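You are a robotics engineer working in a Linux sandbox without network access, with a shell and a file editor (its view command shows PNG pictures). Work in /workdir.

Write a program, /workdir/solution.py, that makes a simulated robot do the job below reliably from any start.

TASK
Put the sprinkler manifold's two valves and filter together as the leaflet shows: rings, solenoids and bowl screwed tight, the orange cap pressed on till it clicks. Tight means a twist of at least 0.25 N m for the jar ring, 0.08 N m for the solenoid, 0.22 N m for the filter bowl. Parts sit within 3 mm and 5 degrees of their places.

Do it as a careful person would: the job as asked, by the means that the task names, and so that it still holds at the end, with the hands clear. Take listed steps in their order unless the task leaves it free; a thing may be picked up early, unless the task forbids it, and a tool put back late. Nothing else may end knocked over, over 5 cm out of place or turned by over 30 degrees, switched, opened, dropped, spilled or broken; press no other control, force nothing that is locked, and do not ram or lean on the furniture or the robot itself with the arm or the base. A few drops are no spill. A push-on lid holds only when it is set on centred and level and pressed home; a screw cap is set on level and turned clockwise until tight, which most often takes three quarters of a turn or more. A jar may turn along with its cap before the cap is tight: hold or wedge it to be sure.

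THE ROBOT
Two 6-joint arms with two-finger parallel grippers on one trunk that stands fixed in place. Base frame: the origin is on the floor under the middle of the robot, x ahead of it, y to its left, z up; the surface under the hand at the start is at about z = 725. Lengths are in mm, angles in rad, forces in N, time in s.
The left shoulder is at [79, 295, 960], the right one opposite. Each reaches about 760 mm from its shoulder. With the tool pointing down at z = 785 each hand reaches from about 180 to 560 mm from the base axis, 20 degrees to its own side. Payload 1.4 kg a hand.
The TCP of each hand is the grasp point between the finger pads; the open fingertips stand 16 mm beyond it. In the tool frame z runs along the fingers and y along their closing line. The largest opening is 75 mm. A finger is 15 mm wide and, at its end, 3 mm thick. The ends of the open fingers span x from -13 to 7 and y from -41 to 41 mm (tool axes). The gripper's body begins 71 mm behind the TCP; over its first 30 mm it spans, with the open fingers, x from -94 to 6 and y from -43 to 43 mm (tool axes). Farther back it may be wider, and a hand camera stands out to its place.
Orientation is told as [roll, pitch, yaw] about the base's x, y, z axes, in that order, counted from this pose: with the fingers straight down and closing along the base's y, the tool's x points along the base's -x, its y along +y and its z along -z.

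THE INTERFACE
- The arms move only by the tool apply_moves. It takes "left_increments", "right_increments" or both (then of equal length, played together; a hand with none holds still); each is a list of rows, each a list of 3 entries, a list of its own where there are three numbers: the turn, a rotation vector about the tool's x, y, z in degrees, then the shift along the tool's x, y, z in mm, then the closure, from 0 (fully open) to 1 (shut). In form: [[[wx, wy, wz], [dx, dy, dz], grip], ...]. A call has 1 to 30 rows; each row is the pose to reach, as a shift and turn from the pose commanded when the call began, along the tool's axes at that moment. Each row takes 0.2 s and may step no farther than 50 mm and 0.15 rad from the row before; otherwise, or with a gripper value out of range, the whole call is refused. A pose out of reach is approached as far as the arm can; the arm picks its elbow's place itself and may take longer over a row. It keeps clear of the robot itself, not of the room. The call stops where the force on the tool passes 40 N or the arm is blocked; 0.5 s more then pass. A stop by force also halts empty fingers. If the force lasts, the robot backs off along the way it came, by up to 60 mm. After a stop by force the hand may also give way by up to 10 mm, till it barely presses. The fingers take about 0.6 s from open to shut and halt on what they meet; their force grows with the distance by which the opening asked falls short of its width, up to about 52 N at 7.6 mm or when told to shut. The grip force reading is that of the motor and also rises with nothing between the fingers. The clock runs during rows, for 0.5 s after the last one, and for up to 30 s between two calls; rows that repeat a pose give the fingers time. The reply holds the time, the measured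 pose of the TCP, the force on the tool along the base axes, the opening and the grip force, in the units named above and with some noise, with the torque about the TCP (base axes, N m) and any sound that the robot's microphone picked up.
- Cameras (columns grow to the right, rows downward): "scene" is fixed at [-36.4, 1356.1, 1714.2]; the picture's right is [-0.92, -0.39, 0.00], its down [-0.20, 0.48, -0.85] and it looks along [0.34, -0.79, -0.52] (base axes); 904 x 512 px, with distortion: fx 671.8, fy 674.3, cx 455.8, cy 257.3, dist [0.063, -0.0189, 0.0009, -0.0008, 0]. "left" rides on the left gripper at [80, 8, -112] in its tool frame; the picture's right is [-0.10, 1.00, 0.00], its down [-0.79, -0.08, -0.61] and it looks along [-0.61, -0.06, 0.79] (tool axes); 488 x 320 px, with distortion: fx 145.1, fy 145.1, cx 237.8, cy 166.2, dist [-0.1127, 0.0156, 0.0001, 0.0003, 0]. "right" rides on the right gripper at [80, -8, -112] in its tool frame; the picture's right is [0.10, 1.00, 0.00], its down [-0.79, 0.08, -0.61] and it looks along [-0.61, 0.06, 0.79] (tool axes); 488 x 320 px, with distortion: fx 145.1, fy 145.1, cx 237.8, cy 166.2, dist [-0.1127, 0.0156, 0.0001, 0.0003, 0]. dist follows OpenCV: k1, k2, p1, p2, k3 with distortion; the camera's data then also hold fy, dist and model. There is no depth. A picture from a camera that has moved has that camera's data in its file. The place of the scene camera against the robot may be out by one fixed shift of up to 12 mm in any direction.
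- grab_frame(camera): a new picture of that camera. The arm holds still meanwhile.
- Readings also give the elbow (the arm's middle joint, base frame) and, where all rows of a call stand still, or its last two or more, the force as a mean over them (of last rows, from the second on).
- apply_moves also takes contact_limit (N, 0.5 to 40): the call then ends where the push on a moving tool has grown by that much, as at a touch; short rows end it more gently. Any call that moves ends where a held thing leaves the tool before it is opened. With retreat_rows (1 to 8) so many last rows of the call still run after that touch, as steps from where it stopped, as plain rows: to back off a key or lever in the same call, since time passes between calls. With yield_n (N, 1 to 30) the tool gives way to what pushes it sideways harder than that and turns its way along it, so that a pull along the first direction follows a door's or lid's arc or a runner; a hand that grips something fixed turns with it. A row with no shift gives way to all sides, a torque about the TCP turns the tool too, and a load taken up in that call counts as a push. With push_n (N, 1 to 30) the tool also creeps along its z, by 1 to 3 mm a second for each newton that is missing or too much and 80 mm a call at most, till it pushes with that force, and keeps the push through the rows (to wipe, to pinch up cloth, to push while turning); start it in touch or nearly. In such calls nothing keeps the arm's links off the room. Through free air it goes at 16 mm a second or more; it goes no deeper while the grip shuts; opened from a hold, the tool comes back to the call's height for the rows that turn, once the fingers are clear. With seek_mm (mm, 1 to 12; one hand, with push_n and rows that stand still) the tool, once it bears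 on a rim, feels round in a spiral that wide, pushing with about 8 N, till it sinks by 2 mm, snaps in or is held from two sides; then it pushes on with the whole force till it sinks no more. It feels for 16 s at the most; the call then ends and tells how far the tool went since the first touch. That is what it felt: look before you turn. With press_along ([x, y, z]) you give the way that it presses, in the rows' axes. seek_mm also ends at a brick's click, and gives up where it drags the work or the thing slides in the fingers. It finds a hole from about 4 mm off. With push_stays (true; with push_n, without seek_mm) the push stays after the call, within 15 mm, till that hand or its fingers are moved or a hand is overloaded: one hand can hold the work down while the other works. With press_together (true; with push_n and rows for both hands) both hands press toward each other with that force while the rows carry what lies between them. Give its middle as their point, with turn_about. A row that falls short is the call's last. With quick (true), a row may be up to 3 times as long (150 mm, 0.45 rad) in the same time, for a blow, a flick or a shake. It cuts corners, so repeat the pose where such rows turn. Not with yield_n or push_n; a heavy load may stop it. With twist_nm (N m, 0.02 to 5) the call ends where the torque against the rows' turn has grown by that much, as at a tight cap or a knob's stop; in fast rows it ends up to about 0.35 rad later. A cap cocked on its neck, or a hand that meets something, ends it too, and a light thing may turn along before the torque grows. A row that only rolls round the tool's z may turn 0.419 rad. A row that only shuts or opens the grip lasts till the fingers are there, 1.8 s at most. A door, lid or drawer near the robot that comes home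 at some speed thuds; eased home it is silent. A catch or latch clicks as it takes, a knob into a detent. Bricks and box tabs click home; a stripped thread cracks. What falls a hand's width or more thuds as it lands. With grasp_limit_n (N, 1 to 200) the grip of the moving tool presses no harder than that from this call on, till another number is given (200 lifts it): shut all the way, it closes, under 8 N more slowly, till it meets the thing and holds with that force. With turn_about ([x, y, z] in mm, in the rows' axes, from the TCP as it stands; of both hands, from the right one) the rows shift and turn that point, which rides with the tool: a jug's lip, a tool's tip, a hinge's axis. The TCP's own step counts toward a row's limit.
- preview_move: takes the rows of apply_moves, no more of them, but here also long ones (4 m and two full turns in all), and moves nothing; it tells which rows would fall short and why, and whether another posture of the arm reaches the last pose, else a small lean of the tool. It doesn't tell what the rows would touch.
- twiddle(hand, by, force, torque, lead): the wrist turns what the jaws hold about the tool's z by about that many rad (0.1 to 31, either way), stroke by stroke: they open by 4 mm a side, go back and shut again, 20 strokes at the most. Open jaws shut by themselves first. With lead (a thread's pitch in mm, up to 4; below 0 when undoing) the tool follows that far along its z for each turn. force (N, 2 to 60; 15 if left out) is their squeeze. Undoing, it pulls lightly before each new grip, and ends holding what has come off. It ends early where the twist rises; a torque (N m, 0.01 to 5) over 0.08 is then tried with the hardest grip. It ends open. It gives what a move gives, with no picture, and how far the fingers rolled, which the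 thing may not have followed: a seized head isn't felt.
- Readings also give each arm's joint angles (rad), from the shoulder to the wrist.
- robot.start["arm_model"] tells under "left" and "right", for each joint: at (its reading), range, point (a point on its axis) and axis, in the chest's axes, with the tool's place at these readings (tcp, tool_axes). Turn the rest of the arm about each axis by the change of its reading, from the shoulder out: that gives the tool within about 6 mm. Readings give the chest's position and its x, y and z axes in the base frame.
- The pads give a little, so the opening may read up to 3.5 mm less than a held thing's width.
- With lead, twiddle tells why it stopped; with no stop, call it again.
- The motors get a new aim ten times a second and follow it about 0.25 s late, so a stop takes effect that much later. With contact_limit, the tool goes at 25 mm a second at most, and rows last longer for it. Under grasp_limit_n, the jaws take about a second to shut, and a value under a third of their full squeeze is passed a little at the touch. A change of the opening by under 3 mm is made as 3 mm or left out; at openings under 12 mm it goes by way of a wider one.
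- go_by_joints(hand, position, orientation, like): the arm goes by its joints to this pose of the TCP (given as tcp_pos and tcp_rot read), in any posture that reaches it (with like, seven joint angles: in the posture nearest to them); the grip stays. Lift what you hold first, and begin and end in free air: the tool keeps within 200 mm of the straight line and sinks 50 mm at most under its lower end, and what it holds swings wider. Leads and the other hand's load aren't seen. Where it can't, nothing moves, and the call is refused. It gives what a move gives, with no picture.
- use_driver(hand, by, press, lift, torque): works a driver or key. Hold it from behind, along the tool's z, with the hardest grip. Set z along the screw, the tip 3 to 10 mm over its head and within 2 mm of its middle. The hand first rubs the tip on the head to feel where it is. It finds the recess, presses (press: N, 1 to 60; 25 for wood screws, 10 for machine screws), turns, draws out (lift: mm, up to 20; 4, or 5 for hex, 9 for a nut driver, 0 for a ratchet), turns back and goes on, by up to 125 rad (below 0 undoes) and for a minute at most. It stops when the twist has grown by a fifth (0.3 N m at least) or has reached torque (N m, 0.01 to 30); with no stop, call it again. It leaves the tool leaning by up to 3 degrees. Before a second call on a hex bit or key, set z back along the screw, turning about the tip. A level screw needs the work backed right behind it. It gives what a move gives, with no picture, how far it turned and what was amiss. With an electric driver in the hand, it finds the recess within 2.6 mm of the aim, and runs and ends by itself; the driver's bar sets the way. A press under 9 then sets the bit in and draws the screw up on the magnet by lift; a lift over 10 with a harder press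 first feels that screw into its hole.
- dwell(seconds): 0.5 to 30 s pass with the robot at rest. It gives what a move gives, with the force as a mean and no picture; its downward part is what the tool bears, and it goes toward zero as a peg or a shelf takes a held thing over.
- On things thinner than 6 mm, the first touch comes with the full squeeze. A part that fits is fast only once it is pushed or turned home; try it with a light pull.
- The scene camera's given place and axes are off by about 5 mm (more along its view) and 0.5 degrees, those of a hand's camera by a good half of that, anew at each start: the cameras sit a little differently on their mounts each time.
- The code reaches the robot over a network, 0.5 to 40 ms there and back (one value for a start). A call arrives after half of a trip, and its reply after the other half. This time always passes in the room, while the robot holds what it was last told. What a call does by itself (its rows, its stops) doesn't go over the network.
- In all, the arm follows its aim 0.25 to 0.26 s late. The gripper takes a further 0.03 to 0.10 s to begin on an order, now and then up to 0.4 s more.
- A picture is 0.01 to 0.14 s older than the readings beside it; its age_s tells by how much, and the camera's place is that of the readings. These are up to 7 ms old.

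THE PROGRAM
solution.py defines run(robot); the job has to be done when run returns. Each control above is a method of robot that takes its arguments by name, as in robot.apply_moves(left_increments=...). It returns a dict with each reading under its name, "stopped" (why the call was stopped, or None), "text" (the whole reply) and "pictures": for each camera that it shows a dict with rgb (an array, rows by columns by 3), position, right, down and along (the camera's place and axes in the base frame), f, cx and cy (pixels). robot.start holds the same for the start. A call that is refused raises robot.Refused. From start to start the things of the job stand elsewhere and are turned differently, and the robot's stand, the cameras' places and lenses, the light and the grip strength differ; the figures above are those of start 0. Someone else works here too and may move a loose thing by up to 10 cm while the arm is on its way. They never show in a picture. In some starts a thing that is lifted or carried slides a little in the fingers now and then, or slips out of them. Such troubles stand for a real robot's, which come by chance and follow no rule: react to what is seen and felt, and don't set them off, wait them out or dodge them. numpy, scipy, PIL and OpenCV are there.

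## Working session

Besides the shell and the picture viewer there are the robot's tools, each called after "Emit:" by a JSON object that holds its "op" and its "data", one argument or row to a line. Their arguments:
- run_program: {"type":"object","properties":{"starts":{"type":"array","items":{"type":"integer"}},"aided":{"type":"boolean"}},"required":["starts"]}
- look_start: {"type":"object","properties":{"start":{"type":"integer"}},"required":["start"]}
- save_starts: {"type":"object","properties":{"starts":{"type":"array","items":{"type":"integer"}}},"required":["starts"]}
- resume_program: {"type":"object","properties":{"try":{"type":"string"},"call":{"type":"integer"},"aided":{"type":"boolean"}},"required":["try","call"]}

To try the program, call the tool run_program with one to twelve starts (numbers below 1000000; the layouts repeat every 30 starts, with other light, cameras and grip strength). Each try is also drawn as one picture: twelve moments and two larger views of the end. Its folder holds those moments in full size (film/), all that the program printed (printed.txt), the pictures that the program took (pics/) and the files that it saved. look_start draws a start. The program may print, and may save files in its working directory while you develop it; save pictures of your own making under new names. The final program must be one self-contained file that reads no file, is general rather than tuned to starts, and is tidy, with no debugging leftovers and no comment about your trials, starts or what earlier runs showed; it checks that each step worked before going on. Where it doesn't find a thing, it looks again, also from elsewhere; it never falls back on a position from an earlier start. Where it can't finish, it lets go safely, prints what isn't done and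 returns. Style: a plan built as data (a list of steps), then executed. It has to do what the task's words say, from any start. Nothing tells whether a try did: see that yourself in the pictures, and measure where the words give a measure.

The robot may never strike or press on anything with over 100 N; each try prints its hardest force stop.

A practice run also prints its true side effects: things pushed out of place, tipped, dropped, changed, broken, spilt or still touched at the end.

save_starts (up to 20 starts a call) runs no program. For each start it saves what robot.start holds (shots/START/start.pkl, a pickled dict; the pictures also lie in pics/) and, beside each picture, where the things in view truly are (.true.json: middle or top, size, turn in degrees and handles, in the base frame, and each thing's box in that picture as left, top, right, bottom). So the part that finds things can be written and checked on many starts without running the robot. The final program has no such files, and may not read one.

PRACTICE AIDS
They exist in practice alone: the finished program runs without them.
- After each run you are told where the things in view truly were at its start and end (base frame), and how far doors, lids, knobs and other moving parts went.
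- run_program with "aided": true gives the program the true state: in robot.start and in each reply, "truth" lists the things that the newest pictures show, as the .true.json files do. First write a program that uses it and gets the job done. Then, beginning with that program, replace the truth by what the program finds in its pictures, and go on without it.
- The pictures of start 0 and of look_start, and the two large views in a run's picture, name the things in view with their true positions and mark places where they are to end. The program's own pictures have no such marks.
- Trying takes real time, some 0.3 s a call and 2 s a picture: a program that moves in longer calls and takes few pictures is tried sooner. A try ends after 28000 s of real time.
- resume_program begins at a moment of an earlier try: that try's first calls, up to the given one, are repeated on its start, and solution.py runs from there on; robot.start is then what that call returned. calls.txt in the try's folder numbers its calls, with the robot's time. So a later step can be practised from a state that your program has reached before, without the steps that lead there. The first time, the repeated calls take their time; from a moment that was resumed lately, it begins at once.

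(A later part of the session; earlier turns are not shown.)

```bash
cd /workdir; python3 -c "
import json,pickle,numpy as np
np.set_printoptions(precision=3,suppress=True,linewidth=200)
for i in range(30):
    d=pickle.load(open(f'/workdir/shots/{i}/start.pkl','rb'))
    p=d['pictures']
    print(i, p['scene']['position'],p['scene']['f'],p['left']['f'],p['left']['rgb'].shape,p['right']['f'],p['left']['dist'],d['left_tcp_pos'],d['right_tcp_pos'],d['chest position'])
"
python3 -c "
import json,collections
R=collections.defaultdict(list)
for i in range(30):
    T={}
    for c in ['scene','left','right']:
        for t in json.load(open(f'/workdir/shots/{i}/pics/000_{c}.true.json'))['things']:
            T[(t['name'],tuple(t['centre']))]=t
    for t in T.values(): R[t['name']].append((i,t))
for n,l in R.items():
    print(n,len(l),l[0][1]['size'], set(k for _,t in l for k in t))
    print('  ','; '.join(f\"{i}:{t['centre'][0]:.0f},{t['centre'][1]:.0f},{t['centre'][2]:.0f} t{t['tilt']}\"+(f\" y{t['yaw']:.0f}\" if t['tilt']>20 else '') for i,t in l))
"
```

```text
0 [ -36.4 1356.1 1714.2] 671.8 145.1 (320, 488, 3) 145.1 [-0.113  0.016  0.     0.     0.   ] [330.4, 217.8, 991.6] [281.0, -437.0, 966.0] [0.2, 0.1, 960.0]
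1 [ 271.4  614.1 1624.5] 671.8 145.1 (320, 488, 3) 145.1 [-0.113  0.016  0.     0.     0.   ] [278.8, 433.6, 965.0] [324.1, -224.2, 997.4] [0.1, -0.0, 959.9]
2 [ 115.2  902.8 1538.3] 671.8 145.1 (320, 488, 3) 145.1 [-0.113  0.016  0.     0.     0.   ] [269.2, 51.9, 966.7] [341.1, -199.4, 966.5] [-0.0, 0.0, 959.9]
3 [ 214.1 -789.1 1421.4] 671.8 145.1 (320, 488, 3) 145.1 [-0.113  0.016  0.     0.     0.   ] [314.8, 110.3, 967.0] [290.7, -165.1, 992.1] [0.1, -0.0, 960.0]
4 [ 258.8 -894.  1278.5] 671.8 145.1 (320, 488, 3) 145.1 [-0.113  0.016  0.     0.     0.   ] [288.2, 421.7, 1008.4] [346.9, -189.5, 966.8] [0.0, 0.1, 959.9]
5 [  65.8 -365.2 1689.1] 671.8 145.1 (320, 488, 3) 145.1 [-0.113  0.016  0.     0.     0.   ] [235.4, 487.8, 991.9] [281.8, -430.6, 1013.2] [-0.1, 0.0, 960.0]
6 [ 232.5  868.7 1058. ] 671.8 145.1 (320, 488, 3) 145.1 [-0.113  0.016  0.     0.     0.   ] [324.3, 227.5, 966.5] [285.0, -424.4, 1000.7] [-0.1, -0.0, 959.9]
7 [   2.  -657.3 1179.2] 621.0 145.1 (320, 488, 3) 145.1 [-0.113  0.016  0.     0.     0.   ] [303.4, 138.7, 966.6] [321.1, -92.7, 967.0] [0.1, 0.1, 960.2]
8 [ 287.9 -312.2 1734.5] 613.1 145.1 (320, 488, 3) 145.1 [-0.113  0.016  0.     0.     0.   ] [333.4, 213.7, 993.5] [279.6, -429.7, 963.6] [-0.2, 0.1, 960.0]
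9 [ 287.7  -58.7 1756.7] 639.5 145.1 (320, 488, 3) 145.1 [-0.113  0.016  0.     0.     0.   ] [349.1, 184.0, 966.9] [313.3, -116.5, 967.0] [0.1, -0.1, 960.1]
10 [ 153.3  907.9 1128.6] 671.8 145.1 (320, 488, 3) 145.1 [-0.113  0.016  0.     0.     0.   ] [257.9, 461.2, 1004.8] [308.0, -132.1, 1003.1] [-0.0, -0.1, 960.0]
11 [  35.6 -661.6 1353.6] 652.1 145.1 (320, 488, 3) 145.1 [-0.113  0.016  0.     0.     0.   ] [336.1, 210.7, 966.6] [267.5, -59.8, 1000.5] [0.1, 0.3, 959.9]
12 [ 101.6 -571.4 1501.5] 671.8 145.1 (320, 488, 3) 145.1 [-0.113  0.016  0.     0.     0.   ] [303.4, 142.1, 966.7] [316.2, -109.8, 966.4] [0.0, 0.0, 960.0]
13 [ 310.  -782.4 1447.3] 641.5 145.1 (320, 488, 3) 145.1 [-0.113  0.016  0.     0.     0.   ] [271.0, 445.0, 988.9] [248.0, -476.6, 965.1] [-0.2, -0.1, 960.0]
14 [ 247.9  646.  1620.5] 660.6 145.1 (320, 488, 3) 145.1 [-0.113  0.016  0.     0.     0.   ] [264.8, 459.5, 965.6] [296.7, -152.1, 1025.5] [-0.0, -0.1, 960.1]
15 [ 294.2  762.1 1203.8] 635.6 145.1 (320, 488, 3) 145.1 [-0.113  0.016  0.     0.     0.   ] [313.3, 116.1, 966.7] [343.8, -193.4, 966.6] [-0.1, 0.1, 959.9]
16 [  78.2 -682.7 1542. ] 641.6 145.1 (320, 488, 3) 145.1 [-0.113  0.016  0.     0.     0.   ] [283.6, 428.6, 996.9] [341.9, -197.2, 966.6] [-0.1, -0.0, 960.0]
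17 [  13.1 -864.8 1796.7] 671.8 145.1 (320, 488, 3) 145.1 [-0.113  0.016  0.     0.     0.   ] [269.2, 46.7, 967.0] [343.8, -193.6, 966.8] [-0.1, 0.1, 960.0]
18 [ 104.  -584.5 1571.4] 671.8 145.1 (320, 488, 3) 145.1 [-0.113  0.016  0.     0.     0.   ] [274.4, 444.9, 964.5] [282.7, -177.7, 1023.0] [0.0, 0.1, 960.0]
19 [ 226.5  476.4 1674.4] 640.7 145.1 (320, 488, 3) 145.1 [-0.113  0.016  0.     0.     0.   ] [294.5, 407.4, 963.6] [312.1, -242.0, 1012.3] [0.0, -0.2, 960.2]
20 [ 268.2  642.3 1530. ] 547.2 145.1 (320, 488, 3) 145.1 [-0.113  0.016  0.     0.     0.   ] [281.7, 178.3, 1017.8] [261.1, -79.5, 987.8] [0.1, 0.1, 959.9]
21 [ 193.8  651.3 1378.5] 592.6 145.1 (320, 488, 3) 145.1 [-0.113  0.016  0.     0.     0.   ] [311.1, 125.5, 966.7] [259.7, -463.6, 965.0] [-0.1, 0.0, 960.1]
22 [ 116.2 -509.8 1643.4] 482.0 145.1 (320, 488, 3) 145.1 [-0.113  0.016  0.     0.     0.   ] [327.8, 220.1, 991.4] [276.9, -435.3, 964.0] [0.3, 0.1, 960.0]
23 [  80.8  464.8 1666.4] 671.8 145.1 (320, 488, 3) 145.1 [-0.113  0.016  0.     0.     0.   ] [285.4, 426.6, 987.6] [310.2, -243.9, 966.6] [-0.0, -0.0, 960.0]
24 [ 229.1 -251.  1740.7] 572.3 145.1 (320, 488, 3) 145.1 [-0.113  0.016  0.     0.     0.   ] [337.0, 205.7, 967.0] [284.4, -428.3, 965.0] [-0.3, -0.0, 960.0]
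25 [ 256.7 -502.4 1534. ] 605.6 145.1 (320, 488, 3) 145.1 [-0.113  0.016  0.     0.     0.   ] [342.5, 198.7, 966.4] [269.0, -50.4, 966.7] [0.1, 0.2, 959.9]
26 [  58.9  415.3 1657.2] 671.8 145.1 (320, 488, 3) 145.1 [-0.113  0.016  0.     0.     0.   ] [297.7, 398.9, 963.2] [206.7, -509.8, 1011.4] [-0.1, -0.0, 960.0]
27 [  58.1  781.7 1057.9] 671.8 145.1 (320, 488, 3) 145.1 [-0.113  0.016  0.     0.     0.   ] [306.7, 132.8, 1011.2] [300.8, -144.8, 966.8] [-0.1, -0.2, 959.8]
28 [-344.3  703.4 2106. ] 671.8 145.1 (320, 488, 3) 145.1 [-0.113  0.016  0.     0.     0.   ] [314.0, 115.0, 994.2] [254.9, -465.6, 964.2] [-0.1, -0.0, 960.0]
29 [ 228.   578.2 1660.3] 612.6 145.1 (320, 488, 3) 145.1 [-0.113  0.016  0.     0.     0.   ] [256.9, 467.5, 964.8] [321.0, -95.0, 967.1] [-0.1, 0.2, 959.9]
diaphragm 60 [42.0, 42.0, 26.0] {'centre', 'box', 'yaw', 'size', 'name', 'foot_top_z', 'tilt'}
   0:408,271,738 t0; 0:473,296,750 t0; 1:510,177,750 t0; 1:425,180,738 t0; 2:372,44,738 t0; 2:432,121,750 t0; 3:379,219,738 t0; 3:453,223,750 t0; 4:386,131,740 t10; 4:547,199,750 t0; 5:514,292,750 t0; 5:429,240,738 t0; 6:458,347,750 t0; 6:377,279,738 t0; 7:372,209,738 t0; 7:343,284,738 t0; 8:416,299,738 t0; 8:521,291,750 t0; 9:346,251,738 t0; 9:431,334,750 t0; 10:424,273,750 t0; 10:466,213,750 t0; 11:389,330,745 t55 y-161; 11:369,262,738 t0; 12:348,244,738 t0; 12:345,172,738 t0; 13:427,239,738 t0; 13:453,168,750 t0; 14:490,230,750 t0; 14:436,124,740 t10; 15:440,230,750 t0; 15:343,131,738 t0; 16:350,138,738 t0; 16:453,165,750 t0; 17:452,111,750 t0; 17:376,72,738 t0; 18:394,98,738 t0; 18:505,199,750 t0; 19:494,69,750 t0; 19:405,85,738 t0; 20:461,256,750 t0; 20:373,288,738 t0; 21:458,247,750 t0; 21:367,220,738 t0; 22:351,217,738 t0; 22:505,332,750 t0; 23:377,197,738 t0; 23:361,115,738 t0; 24:497,256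,750 t0; 24:411,298,738 t0; 25:493,326,750 t0; 25:362,303,738 t0; 26:453,69,750 t0; 26:356,37,738 t0; 27:377,249,738 t0; 27:386,192,740 t10; 28:440,230,750 t0; 28:412,167,750 t0; 29:439,206,750 t0; 29:377,237,738 t0
spring 59 [14.0, 13.0, 18.0] {'centre', 'box', 'yaw', 'size', 'name', 'foot_top_z', 'tilt'}
   0:407,39,734 t0; 0:432,1,734 t0; 1:518,-202,746 t0; 1:470,17,746 t0; 2:362,-118,734 t0; 2:461,-180,746 t0; 3:494,-141,746 t0; 3:390,43,732 t90 y-90; 4:381,-140,734 t0; 4:381,-16,734 t0; 5:460,-25,746 t0; 5:398,61,734 t0; 6:353,8,734 t0; 6:391,27,734 t0; 7:352,110,734 t0; 7:501,-33,746 t0; 8:455,-43,746 t0; 8:392,93,734 t0; 9:410,169,746 t0; 9:376,131,734 t0; 10:369,129,734 t0; 10:385,81,734 t0; 11:413,146,746 t0; 11:382,77,734 t0; 12:387,29,734 t0; 12:356,116,734 t0; 13:402,73,734 t0; 14:434,-100,734 t0; 14:537,-137,746 t0; 15:344,53,734 t0; 15:389,-85,734 t0; 16:351,-126,734 t0; 16:411,-21,746 t0; 17:360,-32,734 t0; 17:482,-273,746 t0; 18:458,-53,746 t0; 18:391,-50,734 t0; 19:404,-52,734 t0; 19:427,-194,734 t0; 20:375,130,732 t90 y91; 20:344,83,734 t0; 21:424,28,746 t0; 21:386,-127,734 t0; 22:349,15,734 t0; 22:520,-97,746 t0; 23:412,-58,746 t0; 23:370,-60,734 t0; 24:418,74,734 t0; 24:407,-35,734 t0; 25:380,158,734 t0; 25:345,25,734 t0; 26:361,-68,734 t0; 26:375,-225,734 t0; 27:342,87,734 t0; 27:499,-78,746 t0; 28:392,-114,732 t90 y-175; 28:468,-221,746 t0; 29:482,-95,746 t0; 29:388,115,734 t0
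bonnet 60 [42.0, 42.0, 46.0] {'centre', 'box', 'yaw', 'size', 'name', 'foot_top_z', 'tilt'}
   0:580,330,760 t0; 0:580,254,760 t0; 1:398,66,748 t0; 1:603,103,760 t0; 2:368,177,748 t0; 2:530,104,760 t0; 3:353,134,748 t0; 3:560,154,760 t0; 4:368,200,748 t0; 4:554,123,760 t0; 5:423,336,748 t0; 5:580,254,760 t0; 6:548,316,760 t0; 6:530,254,760 t0; 7:530,330,760 t0; 7:530,254,760 t0; 8:421,194,748 t0; 8:580,254,760 t0; 9:360,334,748 t0; 9:530,254,760 t0; 10:377,198,748 t0; 10:556,205,760 t0; 11:511,340,760 t0; 11:548,264,760 t0; 12:497,300,760 t0; 12:513,217,760 t0; 13:563,234,760 t0; 13:580,154,760 t0; 14:418,249,748 t0; 14:580,154,760 t0; 15:377,215,748 t0; 15:530,154,760 t0; 16:530,180,760 t0; 16:530,104,760 t0; 17:377,163,748 t0; 17:530,104,760 t0; 18:406,217,748 t0; 18:580,154,760 t0; 19:539,148,760 t0; 19:580,54,760 t0; 20:436,336,760 t0; 20:530,254,760 t0; 21:381,135,754 t23 y-142; 21:530,154,760 t0; 22:341,297,748 t0; 22:530,254,760 t0; 23:461,188,760 t0; 23:530,104,760 t0; 24:580,330,760 t0; 24:567,264,760 t0; 25:359,227,748 t0; 25:530,254,760 t0; 26:517,134,760 t0; 26:530,54,760 t0; 27:464,262,760 t0; 27:530,204,760 t0; 28:373,250,748 t0; 28:530,154,760 t0; 29:518,271,760 t0; 29:530,204,760 t0
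plunger 58 [8.0, 8.0, 30.0] {'centre', 'box', 'yaw', 'size', 'name', 'foot_top_z', 'tilt'}
   0:406,100,740 t0; 0:545,-107,752 t0; 1:427,-62,740 t0; 1:415,-101,740 t0; 2:421,-161,752 t0; 2:385,-62,740 t0; 3:348,-140,740 t0; 3:366,-40,740 t0; 4:492,-221,752 t0; 4:367,-74,740 t0; 5:417,129,740 t0; 5:440,162,740 t0; 6:380,189,740 t0; 6:372,111,740 t0; 7:474,-33,752 t0; 7:502,-108,752 t0; 8:423,124,729 t90 y67; 8:467,6,752 t0; 9:465,-33,752 t0; 9:350,169,740 t0; 10:408,-24,752 t0; 10:508,-153,752 t0; 11:366,49,740 t0; 11:368,1,740 t0; 12:345,-70,740 t0; 12:418,107,752 t0; 13:470,-114,752 t0; 13:559,-133,752 t0; 14:400,-19,740 t0; 14:481,-108,752 t0; 15:379,-48,740 t0; 15:442,-109,752 t0; 16:341,-189,740 t0; 16:364,-162,740 t0; 17:342,-100,740 t0; 17:364,-106,740 t0; 18:558,-131,752 t0; 18:523,-131,752 t0; 19:548,-207,752 t0; 19:563,-297,752 t0; 20:387,148,740 t0; 20:415,174,752 t0; 21:341,27,740 t0; 22:391,14,740 t0; 22:389,-34,740 t0; 23:482,-192,752 t0; 23:372,14,740 t0; 24:471,169,752 t0; 24:555,-91,752 t0; 25:385,75,729 t90 y-80; 25:413,54,752 t0; 26:489,-293,752 t0; 26:510,-255,752 t0; 27:418,55,752 t0; 27:373,53,740 t0; 28:345,18,740 t0; 29:345,47,740 t0; 29:403,35,752 t0
gasket 30 [50.0, 50.0, 4.0] {'centre', 'box', 'yaw', 'size', 'name', 'foot_top_z', 'tilt'}
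   0:582,-162,747 t0; 1:582,-312,747 t0; 2:532,-312,747 t0; 3:532,-262,747 t0; 4:532,-312,747 t0; 5:582,-162,747 t0; 6:532,-162,747 t0; 7:532,-162,747 t0; 8:582,-162,747 t0; 9:532,-162,747 t0; 10:532,-212,747 t0; 11:532,-162,747 t0; 12:532,-212,747 t0; 13:582,-262,747 t0; 14:582,-262,747 t0; 15:532,-262,747 t0; 16:532,-312,747 t0; 17:532,-312,747 t0; 18:582,-262,747 t0; 19:582,-362,747 t0; 20:532,-162,747 t0; 21:532,-262,747 t0; 22:532,-162,747 t0; 23:532,-312,747 t0; 24:582,-162,747 t0; 25:532,-162,747 t0; 26:532,-362,747 t0; 27:532,-212,747 t0; 28:532,-262,747 t0; 29:532,-212,747 t0
filter screen 30 [26.0, 26.0, 70.0] {'centre', 'box', 'yaw', 'size', 'name', 'foot_top_z', 'tilt'}
   0:552,-231,772 t0; 1:563,-370,772 t0; 2:673,-405,772 t0; 3:563,-320,772 t0; 4:490,-381,772 t0; 5:673,-259,772 t0; 6:544,-271,772 t0; 7:491,-237,772 t0; 8:745,-228,760 t0; 9:522,-262,772 t0; 10:668,-304,772 t0; 11:484,-240,772 t0; 12:529,-263,772 t0; 13:582,-336,772 t0; 14:548,-322,772 t0; 15:618,-347,772 t0; 16:729,-387,738 t90 y94; 17:570,-412,772 t0; 18:562,-362,772 t0; 19:544,-453,772 t0; 20:477,-259,772 t0; 21:535,-366,772 t0; 22:597,-272,772 t0; 23:560,-401,772 t0; 24:532,-216,772 t0; 25:518,-257,772 t0; 26:508,-439,772 t0; 27:504,-304,772 t0; 28:578,-358,772 t0; 29:477,-291,772 t0
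jar ring 60 [59.0, 59.0, 18.0] {'centre', 'box', 'yaw', 'size', 'name', 'foot_top_z', 'tilt'}
   0:701,350,746 t0; 0:678,246,746 t0; 1:711,214,744 t22 y170; 1:678,96,746 t0; 2:679,179,746 t0; 2:628,96,746 t0; 3:628,232,746 t0; 3:628,146,746 t0; 4:628,182,746 t0; 4:628,96,746 t0; 5:684,369,746 t0; 5:678,246,746 t0; 6:652,350,746 t0; 6:628,246,746 t0; 7:632,364,746 t0; 7:628,246,746 t0; 8:531,366,746 t0; 8:678,246,746 t0; 9:609,332,746 t0; 9:628,246,746 t0; 10:628,282,746 t0; 10:628,196,746 t0; 11:641,333,746 t0; 11:628,246,746 t0; 12:628,282,746 t0; 12:628,196,746 t0; 13:660,261,746 t0; 13:678,146,746 t0; 14:622,240,746 t0; 14:678,146,746 t0; 15:647,261,746 t0; 15:628,146,746 t0; 16:628,182,746 t0; 16:628,96,746 t0; 17:496,211,746 t0; 17:628,96,746 t0; 18:667,242,746 t0; 18:678,146,746 t0; 19:692,141,746 t0; 19:678,46,746 t0; 20:645,363,746 t0; 20:628,246,746 t0; 21:610,265,746 t0; 21:628,146,746 t0; 22:623,372,746 t0; 22:649,267,746 t0; 23:615,187,746 t0; 23:628,96,746 t0; 24:678,332,746 t0; 24:678,246,746 t0; 25:668,334,746 t0; 25:628,246,746 t0; 26:665,163,744 t21 y-142; 26:628,46,746 t0; 27:628,282,746 t0; 27:628,196,746 t0; 28:627,258,746 t0; 28:628,146,746 t0; 29:598,312,746 t0; 29:628,196,746 t0
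solenoid 60 [26.0, 26.0, 54.0] {'centre', 'box', 'yaw', 'size', 'name', 'foot_top_z', 'tilt'}
   0:413,179,738 t90 y-179; 0:390,-174,738 t90 y-83; 1:419,-152,738 t90 y147; 1:406,-347,738 t90 y-166; 2:406,-118,750 t90 y59; 2:338,-292,738 t90 y-154; 3:421,-125,750 t90 y-163; 3:458,-300,750 t90 y0; 4:379,-162,741 t100 y114; 4:379,-242,738 t90 y167; 5:400,12,738 t90 y-104; 5:463,-97,750 t90 y10; 6:411,-38,750 t90 y-122; 6:432,-268,750 t90 y125; 7:371,80,738 t90 y179; 7:434,-69,750 t90 y-62; 8:537,-83,750 t90 y-14; 8:458,-232,750 t90 y-90; 9:342,30,738 t90 y41; 9:417,-63,750 t90 y13; 10:369,-26,738 t90 y123; 10:359,-257,738 t90 y160; 11:480,-41,750 t90 y-67; 11:362,-221,738 t90 y-83; 12:384,-52,744 t66 y178; 12:421,-103,750 t90 y-53; 13:437,-39,744 t114 y-137; 13:489,-313,750 t90 y41; 14:412,31,738 t90 y-123; 14:429,-339,738 t90 y173; 15:405,49,750 t90 y135; 15:349,-156,738 t90 y-43; 16:378,-91,738 t90 y-3; 16:357,-373,738 t90 y-125; 17:334,15,738 t90 y-141; 17:349,-313,738 t90 y-134; 18:456,-139,750 t90 y58; 18:426,-256,738 t90 y148; 19:460,-41,750 t90 y115; 19:488,-440,750 t90 y-97; 20:346,27,738 t90 y172; 20:335,-167,738 t90 y-99; 21:384,-49,744 t64 y-140; 21:357,-239,738 t90 y-114; 22:349,-22,738 t90 y-16; 22:436,-235,750 t90 y144; 23:414,-115,750 t90 y42; 23:371,-367,738 t90 y89; 24:398,177,738 t90 y-106; 24:453,-181,750 t90 y59; 25:361,6,738 t90 y160; 25:350,-118,738 t90 y105; 26:413,-109,750 t90 y128; 26:355,-296,738 t90 y155; 27:381,123,743 t69 y124; 27:361,-130,738 t90 y-148; 28:519,-204,750 t90 y-4; 28:446,-271,750 t90 y30; 29:358,-86,738 t90 y-138; 29:371,-238,738 t90 y-173
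filter bowl 30 [49.0, 49.0, 91.0] {'centre', 'box', 'yaw', 'size', 'name', 'foot_top_z', 'tilt'}
   0:721,-233,756 t90 y-18; 1:688,-369,759 t95 y-79; 2:628,-340,782 t0; 3:654,-354,759 t96 y-103; 4:647,-400,759 t95 y-107; 5:701,-173,759 t95 y161; 6:601,-180,759 t95 y151; 7:614,-187,759 t95 y72; 8:618,-256,756 t89 y-164; 9:599,-230,759 t95 y9; 10:582,-288,759 t95 y160; 11:638,-268,756 t89 y-23; 12:580,-308,756 t89 y-172; 13:671,-353,759 t95 y-78; 14:672,-324,759 t95 y107; 15:628,-290,782 t0; 16:628,-340,782 t0; 17:665,-342,756 t89 y74; 18:676,-351,759 t95 y-148; 19:702,-415,759 t95 y76; 20:623,-217,759 t95 y9; 21:636,-311,759 t95 y56; 22:656,-202,759 t95 y28; 23:623,-378,759 t95 y49; 24:693,-254,759 t95 y-47; 25:655,-190,759 t95 y-5; 26:598,-433,759 t95 y101; 27:660,-290,759 t95 y-10; 28:664,-343,756 t89 y79; 29:615,-237,759 t95 y-45
flush cap 30 [24.0, 24.0, 15.0] {'centre', 'box', 'yaw', 'size', 'name', 'foot_top_z', 'tilt'}
   0:464,-208,744 t0; 1:471,-349,744 t0; 2:387,-227,732 t0; 3:367,-200,732 t180 y-35; 4:347,-312,732 t0; 5:472,-140,744 t0; 6:409,-188,744 t0; 7:420,-287,737 t90 y3; 8:507,-152,744 t0; 9:428,-237,744 t0; 10:369,-314,732 t180 y10; 11:346,-111,732 t0; 12:429,-213,744 t0; 13:419,-322,732 t0; 14:414,-212,732 t180 y-10; 15:381,-269,732 t0; 16:463,-274,744 t0; 17:403,-348,744 t0; 18:401,-190,732 t0; 19:437,-357,732 t0; 20:366,-239,732 t0; 21:366,-180,732 t0; 22:424,-99,744 t0; 23:387,-308,737 t90 y-88; 24:509,-122,744 t0; 25:453,-223,744 t0; 26:463,-358,744 t0; 27:414,-242,744 t0; 28:378,-162,732 t0; 29:352,-276,732 t0Traceback (most recent call last):
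  File "<string>", line 11, in <module>
    print(n,len(l),l[0][1]['size'], set(k for _,t in l for k in t))
                   ~~~~~~~^^^^^^^^
KeyError: 'size'
```

```bash
cd /workdir; python3 -c "
import json,collections
for i in range(30):
    for c in ['scene','left','right']:
        j=json.load(open(f'/workdir/shots/{i}/pics/000_{c}.true.json'))
        if set(j)-{'time_s','things'}: print(set(j))
        for t in j['things']:
            if 'size' not in t: print(i,c,t)
" | head -40
python3 -c "
import cv2, numpy as np
ims=[cv2.imread(f'shots/{i}/pics/000_scene.png') for i in range(8,30)]
for k in range(0,22,6):
    s=ims[k:k+6]
    while len(s)<6: s.append(s[0]*0)
    cv2.imwrite(f'tmp/n{k}.png',np.vstack([np.hstack(s[:2]),np.hstack(s[2:4]),np.hstack(s[4:])]))
"
```

```text
13 scene {'name': 'yellow towel', 'centre': [545.0, 442.0, 749.0], 'corners': [[445.0, 490.0, 774.0], [489.0, 329.0, 744.0], [653.0, 432.0, 730.0], [606.0, 531.0, 730.0]], 'top_z': 789.0, 'own_corners': [[653.0, 432.0, 730.0], [606.0, 531.0, 730.0], [445.0, 490.0, 774.0], [503.0, 324.0, 747.0]], 'lies_open': 0.23, 'box': [368, 113, 472, 174]}
13 left {'name': 'yellow towel', 'centre': [545.0, 442.0, 749.0], 'corners': [[445.0, 490.0, 774.0], [489.0, 329.0, 744.0], [653.0, 432.0, 730.0], [606.0, 531.0, 730.0]], 'top_z': 789.0, 'own_corners': [[653.0, 432.0, 730.0], [606.0, 531.0, 730.0], [445.0, 490.0, 774.0], [503.0, 324.0, 747.0]], 'lies_open': 0.23, 'box': [216, 161, 277, 203]}
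13 right {'name': 'yellow towel', 'centre': [545.0, 442.0, 749.0], 'corners': [[445.0, 490.0, 774.0], [489.0, 329.0, 744.0], [653.0, 432.0, 730.0], [606.0, 531.0, 730.0]], 'top_z': 789.0, 'own_corners': [[653.0, 432.0, 730.0], [606.0, 531.0, 730.0], [445.0, 490.0, 774.0], [503.0, 324.0, 747.0]], 'lies_open': 0.23, 'box': [407, 186, 481, 217]}
```

View /workdir/tmp/n0.png

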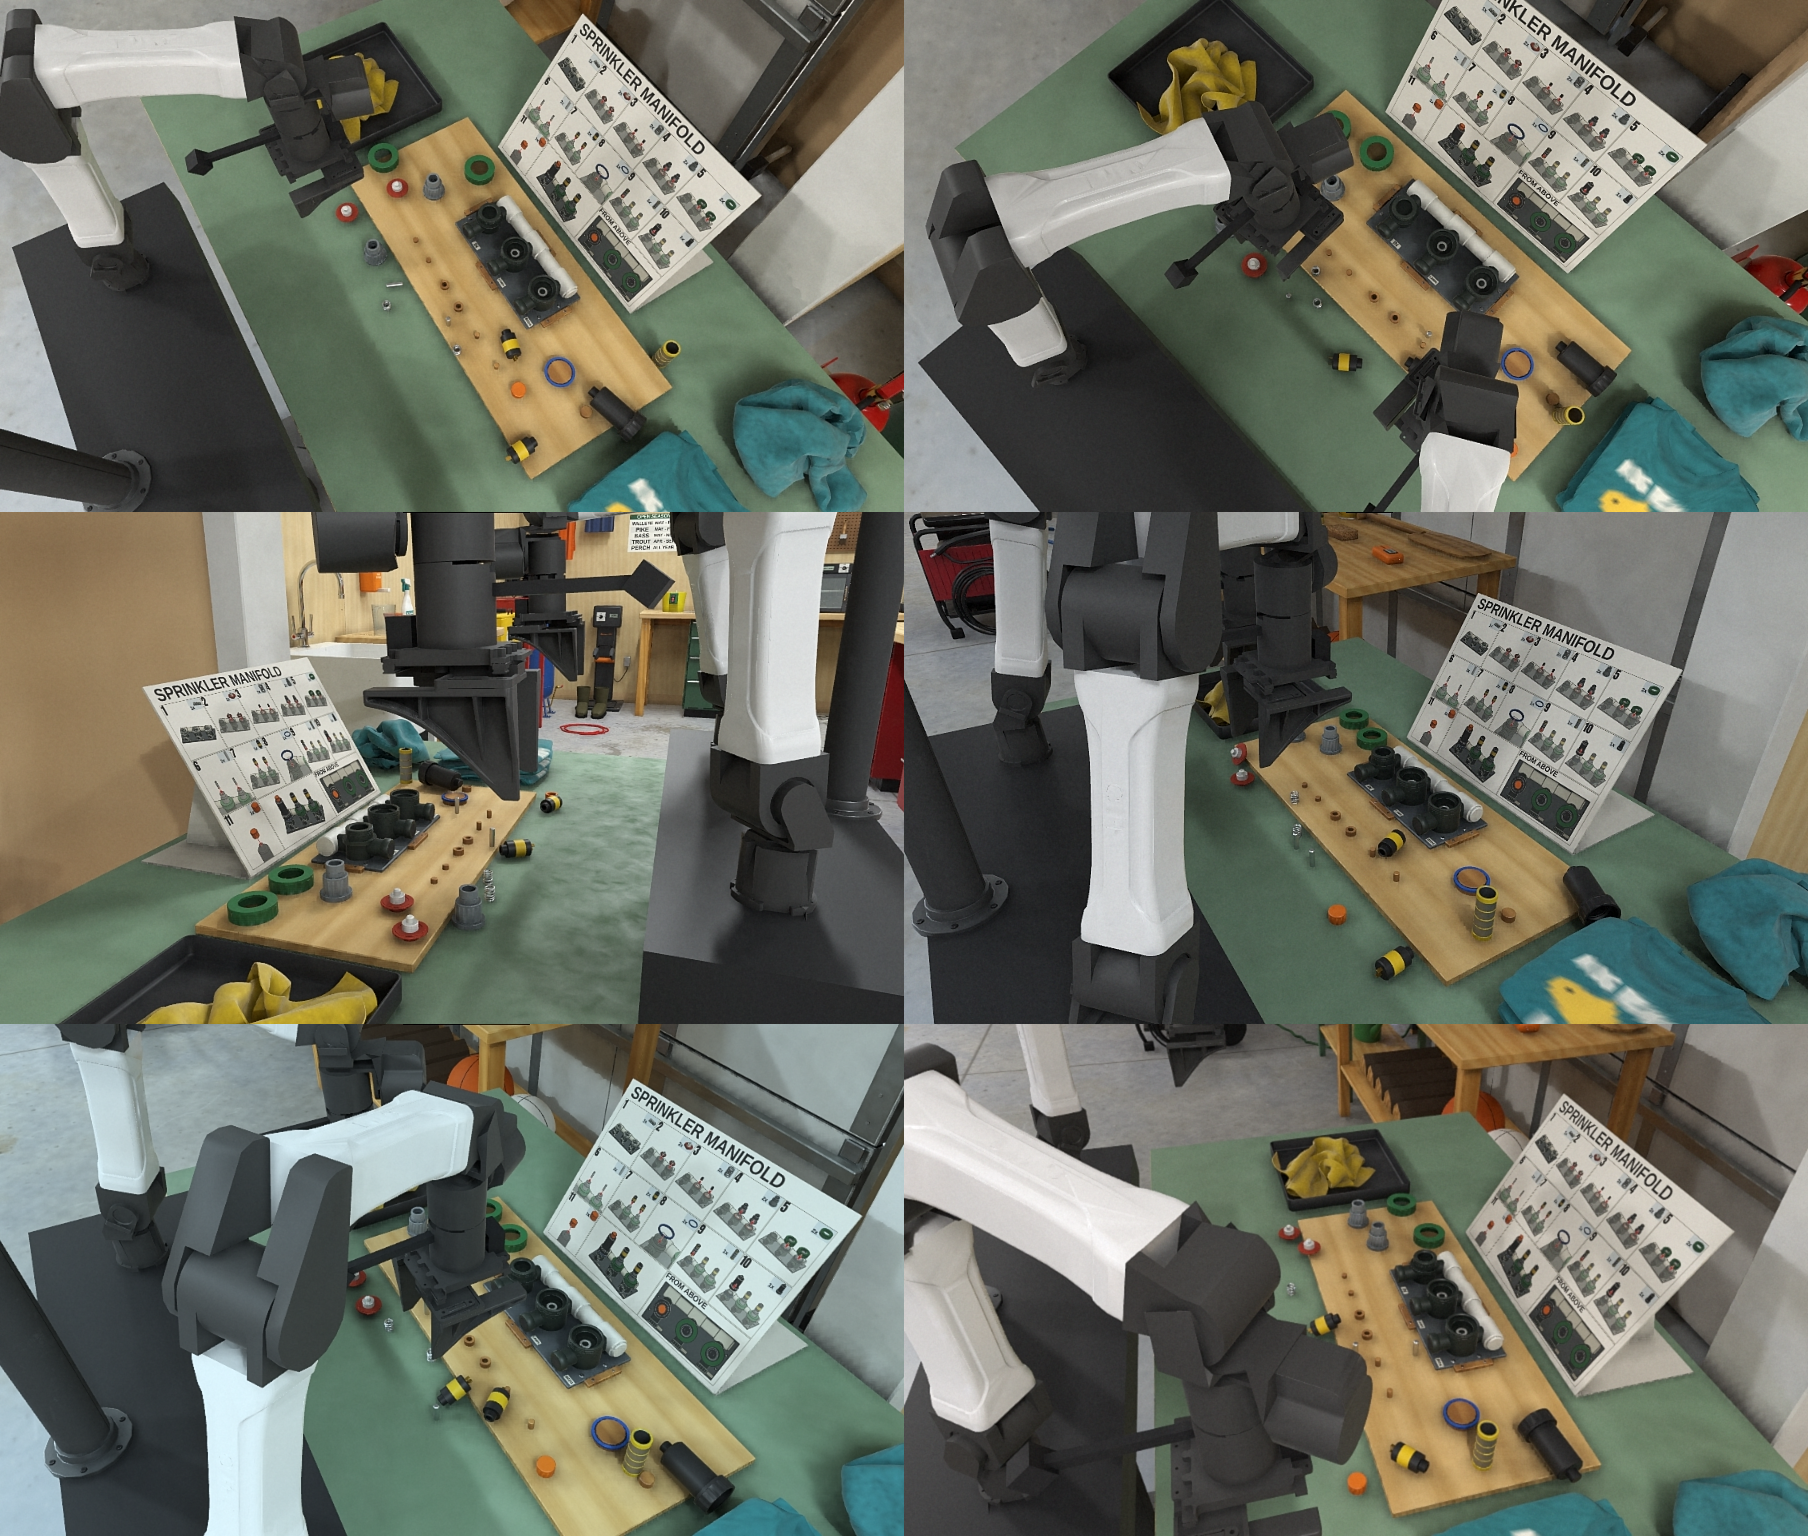

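```bash
mkdir -p /workdir/dev; cd /workdir; cat > dev/util.py <<'EOF'
import json,pickle,numpy as np,cv2
np.set_printoptions(precision=2,suppress=True,linewidth=200)
def load(i): return pickle.load(open(f'/workdir/shots/{i}/start.pkl','rb'))
def truth(i):
    T={}
    for c in ['scene','left','right']:
        for t in json.load(open(f'/workdir/shots/{i}/pics/000_{c}.true.json'))['things']:
            if 'size' in t: T[(t['name'],tuple(t['centre']))]=t
    return list(T.values())
def proj(p,X):
    R=np.array([p['right'],p['down'],p['along']]); Y=(np.asarray(X,float)-p['position'])@R.T
    x=Y[...,0]/Y[...,2]; y=Y[...,1]/Y[...,2]; k1,k2,p1,p2,k3=p['dist']; r=x*x+y*y
    s=1+r*(k1+r*(k2+r*k3))
    return np.stack([p['f']*(x*s+2*p1*x*y+p2*(r+2*x*x))+p['cx'],p['fy']*(y*s+p1*(r+2*y*y)+2*p2*x*y)+p['cy']],-1)
def ray(p,uv):
    K=np.array([[p['f'],0,p['cx']],[0,p['fy'],p['cy']],[0,0,1]])
    n=cv2.undistortPointsIter(np.array(uv,float).reshape(-1,1,2),K,np.array(p['dist'],float),None,None,(3,50,1e-9)).reshape(-1,2)
    R=np.array([p['right'],p['down'],p['along']])
    return np.c_[n,np.ones(len(n))]@R
def onz(p,uv,z):
    d=ray(p,uv); return np.array(p['position'])+d*((z-p['position'][2])/d[:,2])[:,None]
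def rect(p,o,u,v,w,h,s):
    a,b=np.meshgrid(np.arange(int(w*s))/s,np.arange(int(h*s))/s)
    X=np.array(o)+a[...,None]*np.array(u)+b[...,None]*np.array(v)
    m=proj(p,X).astype(np.float32)
    return cv2.remap(p['rgb'],m[...,0],m[...,1],cv2.INTER_CUBIC)
def save(n,rgb): cv2.imwrite(f'/workdir/tmp/{n}.png',np.ascontiguousarray(rgb[...,::-1]))
EOF
cd dev; python3 -c "
from util import *
out=[]
for i in [5,8,24]:
    d=load(i);p=d['pictures']['scene']
    g=[t for t in truth(i) if t['name']=='gasket'][0]['centre']; print(g)
    im=rect(p,[800,450,737],[0,-1,0],[-1,0,0],800,400,1.6)
    for y in range(400,-350,-100): cv2.putText(im,str(y),(int((450-y)*1.6),12),0,.4,(255,0,0)); cv2.line(im,(int((450-y)*1.6),0),(int((450-y)*1.6),25),(255,0,0))
    for x in range(750,400,-50): cv2.putText(im,str(x),(0,int((800-x)*1.6)),0,.4,(255,0,0)); cv2.line(im,(0,int((800-x)*1.6)),(35,int((800-x)*1.6)),(255,0,0))
    out.append(im)
save('a',np.vstack(out[:2]))
"
```

```text
[582.0, -162.0, 747.0]
[582.0, -162.0, 747.0]
[582.0, -162.0, 747.0]
```

View /workdir/tmp/a.png

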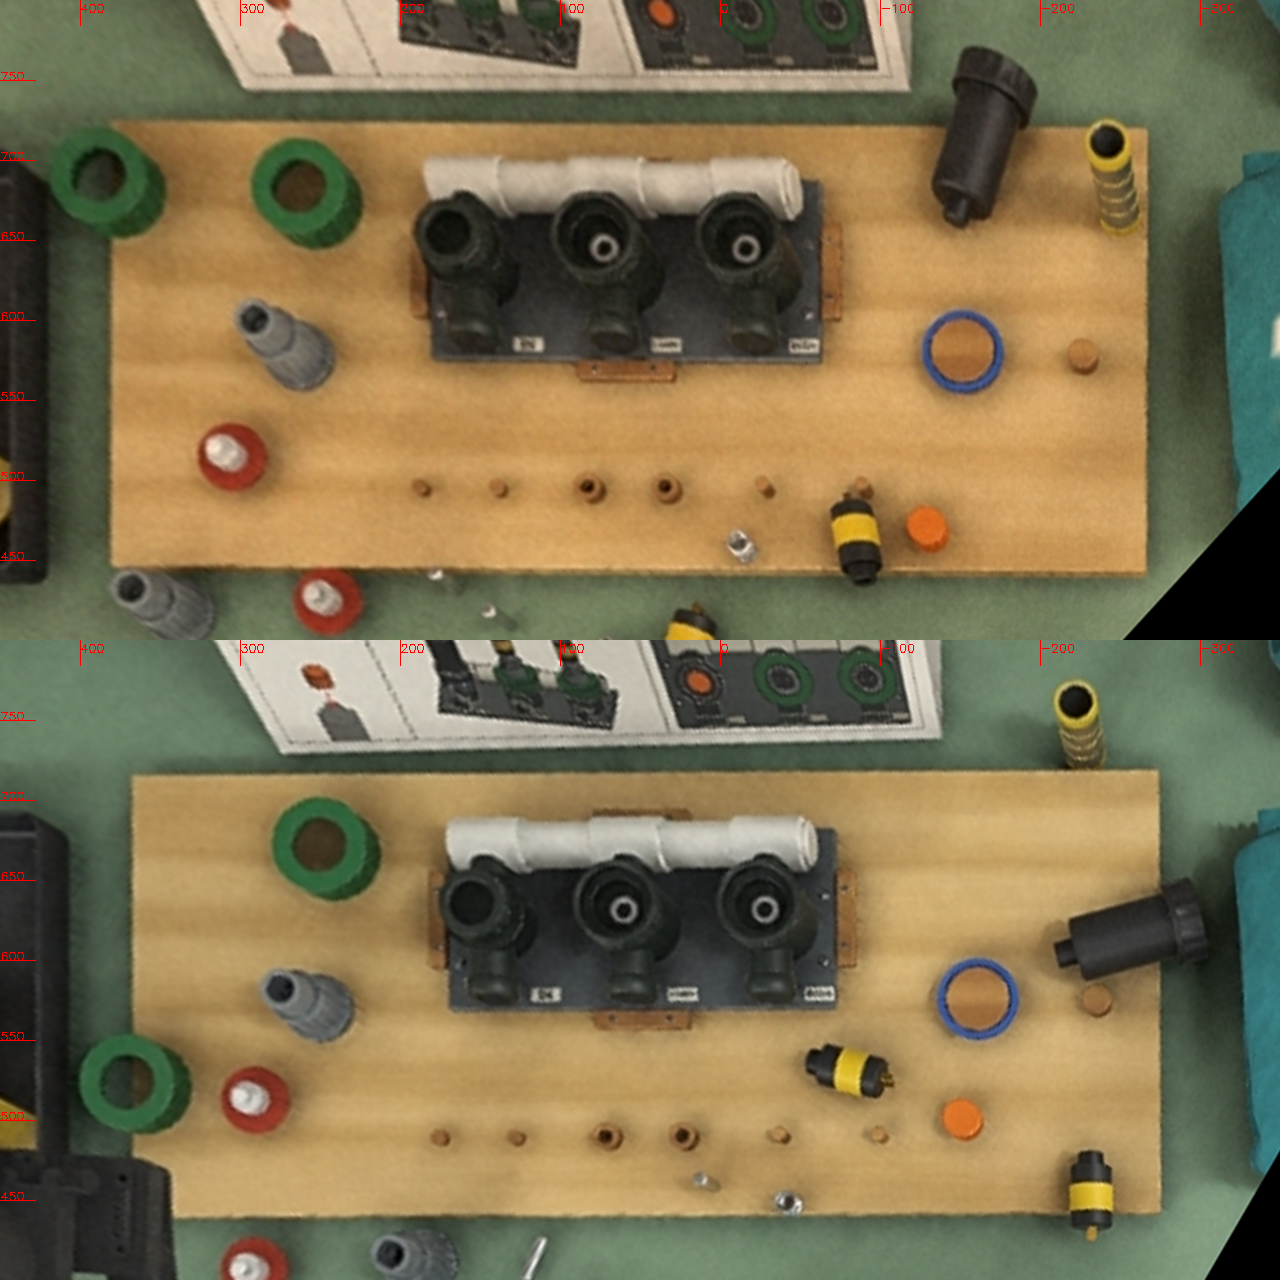

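```bash
cd /workdir/dev; which gcc cc g++ clang tcc; python3 -c "import numba" ; python3 -c "import matplotlib"; python3 --version; python3 -c "
from util import *
from scipy.spatial.transform import Rotation as Ro
np.set_printoptions(precision=3)
for i in [0,1,7]:
  m=load(i)['arm_model']
  for h in m:
    a=m[h]; P=np.array(a['point']);A=np.array(a['axis']);q=np.array(a['at']);t=np.array(a['tcp']);X=np.array(a['tool_axes'])
    q0=np.array([0,0,0,np.pi/2,np.pi/2,np.pi/2,0])
    for j in [0,1,3,4,5,6]:
        R=Ro.from_rotvec(A[j]/np.linalg.norm(A[j])*(q0[j]-q[j])).as_matrix(); c=P[j].copy()
        P[j:]=(P[j:]-c)@R.T+c; A[j:]=A[j:]@R.T; t=(t-c)@R.T+c; X=X@R.T
    print(i,h,P[[0,1,3,4,5,6]].round(1).tolist(),A[[0,1,3,4,5,6]].round(3).tolist(),t,X.round(3).tolist())
"

```

```text
Python 3.13.15
0 left [[60.0, 300.0, -40.9], [80.0, 300.0, -0.0], [79.9, 300.0, 264.0], [325.0, 300.0, 324.0], [364.5, 300.0, 250.0], [324.9, 300.0, 214.7]] [[0.0, 0.0, -1.0], [0.0, 1.0, -0.0], [0.0, 1.0, -0.0], [0.0, 1.0, 0.0], [1.0, -0.0, -0.0], [0.0, 0.0, 1.0]] [281.001 299.99   83.708] [[-1.0, 0.0, -0.0], [0.0, 1.0, -0.0], [-0.0, -0.0, -1.0]]
0 right [[60.0, -300.0, -40.9], [80.0, -300.0, 0.0], [80.0, -299.9, 264.0], [325.0, -299.9, 324.0], [364.5, -300.0, 250.0], [325.0, -300.0, 214.7]] [[0.0, 0.0, 1.0], [-0.0, 1.0, 0.0], [-0.0, 1.0, -0.0], [-0.0, 1.0, 0.0], [-1.0, -0.0, 0.0], [-0.0, -0.0, -1.0]] [ 280.972 -299.983   83.709] [[-1.0, -0.0, -0.0], [-0.0, 1.0, -0.0], [-0.0, -0.0, -1.0]]
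1 left [[60.0, 300.0, -40.9], [80.0, 300.0, 0.0], [80.0, 300.0, 264.0], [325.0, 300.0, 324.0], [364.5, 299.9, 250.0], [325.0, 300.0, 214.7]] [[0.0, 0.0, -1.0], [-0.0, 1.0, -0.0], [-0.0, 1.0, -0.0], [-0.0, 1.0, -0.0], [1.0, 0.0, 0.0], [-0.0, 0.0, 1.0]] [280.955 300.052  83.729] [[-1.0, 0.0, -0.0], [0.0, 1.0, 0.0], [0.0, -0.0, -1.0]]
1 right [[60.0, -300.0, -40.9], [80.0, -300.0, 0.0], [80.0, -300.0, 264.0], [325.0, -300.0, 324.0], [364.5, -300.0, 250.0], [325.0, -300.0, 214.7]] [[0.0, 0.0, 1.0], [0.0, 1.0, 0.0], [0.0, 1.0, 0.0], [0.0, 1.0, 0.0], [-1.0, 0.0, 0.0], [-0.0, -0.0, -1.0]] [ 280.926 -299.992   83.749] [[-1.0, -0.0, 0.0], [-0.0, 1.0, -0.0], [-0.0, -0.0, -1.0]]
7 left [[60.0, 300.0, -40.9], [80.1, 300.0, 0.0], [80.0, 300.0, 263.9], [325.0, 300.0, 324.0], [364.5, 300.0, 249.9], [325.0, 300.0, 214.7]] [[0.0, 0.0, -1.0], [-0.0, 1.0, 0.0], [-0.0, 1.0, 0.0], [-0.0, 1.0, 0.0], [1.0, 0.0, -0.0], [0.0, -0.0, 1.0]] [280.967 299.994  83.658] [[-1.0, -0.0, 0.0], [-0.0, 1.0, 0.0], [-0.0, 0.0, -1.0]]
7 right [[60.0, -300.0, -40.9], [79.9, -300.0, 0.0], [80.0, -300.0, 264.0], [325.0, -300.0, 324.0], [364.5, -300.0, 250.0], [325.0, -300.0, 214.7]] [[0.0, 0.0, 1.0], [-0.0, 1.0, 0.0], [-0.0, 1.0, 0.0], [-0.0, 1.0, 0.0], [-1.0, -0.0, -0.0], [0.0, 0.0, -1.0]] [ 280.954 -299.943   83.704] [[-1.0, 0.0, 0.0], [-0.0, 1.0, -0.0], [0.0, 0.0, -1.0]]which: no gcc in (/usr/local/sbin:/usr/local/bin:/usr/sbin:/usr/bin:/sbin:/bin)
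which: no cc in (/usr/local/sbin:/usr/local/bin:/usr/sbin:/usr/bin:/sbin:/bin)
which: no g++ in (/usr/local/sbin:/usr/local/bin:/usr/sbin:/usr/bin:/sbin:/bin)
which: no clang in (/usr/local/sbin:/usr/local/bin:/usr/sbin:/usr/bin:/sbin:/bin)
which: no tcc in (/usr/local/sbin:/usr/local/bin:/usr/sbin:/usr/bin:/sbin:/bin)
Traceback (most recent call last):
  File "<string>", line 1, in <module>
    import numba
ModuleNotFoundError: No module named 'numba'
Traceback (most recent call last):
  File "<string>", line 1, in <module>
    import matplotlib
ModuleNotFoundError: No module named 'matplotlib'
```

```bash
cd /workdir/dev; cat > leaf.py <<'EOF'
from util import *
# undistort, align leaflets by homography, average
def und(i,s=2):
    p=load(i)['pictures']['scene']
    K=np.array([[p['f'],0,p['cx']],[0,p['fy'],p['cy']],[0,0,1]]);K2=K.copy();K2[:2]*=s
    m1,m2=cv2.initUndistortRectifyMap(K,np.array(p['dist']),None,K2,(904*s,512*s),cv2.CV_32FC1)
    return cv2.remap(p['rgb'],m1,m2,cv2.INTER_CUBIC)
ref=und(4)
src=np.float32([[632,105],[826,191],[676,391],[541,256]])*2
W,H=1680,1188
Hm=cv2.getPerspectiveTransform(src,np.float32([[0,0],[W,0],[W,H],[0,H]]))
R=cv2.warpPerspective(ref,Hm,(W,H),flags=cv2.INTER_CUBIC)
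g=cv2.cvtColor(R,cv2.COLOR_RGB2GRAY)
sift=cv2.SIFT_create();k0,d0=sift.detectAndCompute(cv2.resize(g,None,fx=.4,fy=.4,interpolation=cv2.INTER_AREA),None)
acc=R.astype(float);n=1
for i in range(30):
    if i==4: continue
    im=und(i);gi=cv2.cvtColor(im,cv2.COLOR_RGB2GRAY);k,d=sift.detectAndCompute(gi,None)
    ms=[a for a,b in cv2.BFMatcher().knnMatch(d0,d,2) if a.distance<.8*b.distance]
    if len(ms)<12: continue
    h,inl=cv2.findHomography(np.float32([k0[m.queryIdx].pt for m in ms])/.4,np.float32([k[m.trainIdx].pt for m in ms]),cv2.RANSAC,3)
    if h is None or inl.sum()<15: continue
    w=cv2.warpPerspective(im,h,(W,H),flags=cv2.INTER_CUBIC|cv2.WARP_INVERSE_MAP)
    try: cc,h2=cv2.findTransformECC(g,cv2.cvtColor(w,cv2.COLOR_RGB2GRAY),np.eye(3,dtype=np.float32),cv2.MOTION_HOMOGRAPHY,(3,30,1e-5),None,5)
    except: continue
    w=cv2.warpPerspective(im,h@h2,(W,H),flags=cv2.INTER_CUBIC|cv2.WARP_INVERSE_MAP).astype(float)
    print(i,inl.sum(),cc)
    if cc>.9: acc+=w*R.mean((0,1))/w.mean((0,1));n+=1
a=acc/n
b=a.copy()
for _ in range(25): b*=cv2.GaussianBlur(a/(cv2.GaussianBlur(b,(0,0),4)+1e-3),(0,0),4)
save('leaf',np.clip(b*1.35,0,255).astype(np.uint8))
EOF
python3 leaf.py
```

```text
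0 80 0.9540816666498668
1 222 0.9668399876097127
2 83 0.964622996661302
3 202 0.9722406891018465
5 380 0.9647578014336843
6 40 0.962255776277534
7 225 0.9633137178963803
8 289 0.9557291412741817
9 251 0.8337016649223535
10 34 0.958090041875061
11 222 0.9594517299046377
12 309 0.9679119983776583
13 212 0.9716903771081324
14 198 0.9618707914523354
15 49 0.9640114307061979
16 382 0.9848192330737078
17 265 0.9793374654745615
18 264 0.9595071122184299
19 188 0.9620325478573406
20 173 0.9602959217418017
21 202 0.9609615153943488
22 307 0.9648026021103462
23 282 0.9761744791578824
24 368 0.9628946335818225
25 335 0.9766067426589892
26 273 0.9609206622779879
27 104 0.9455598701559229
28 228 0.769253571786432
29 239 0.9743869663182686
```

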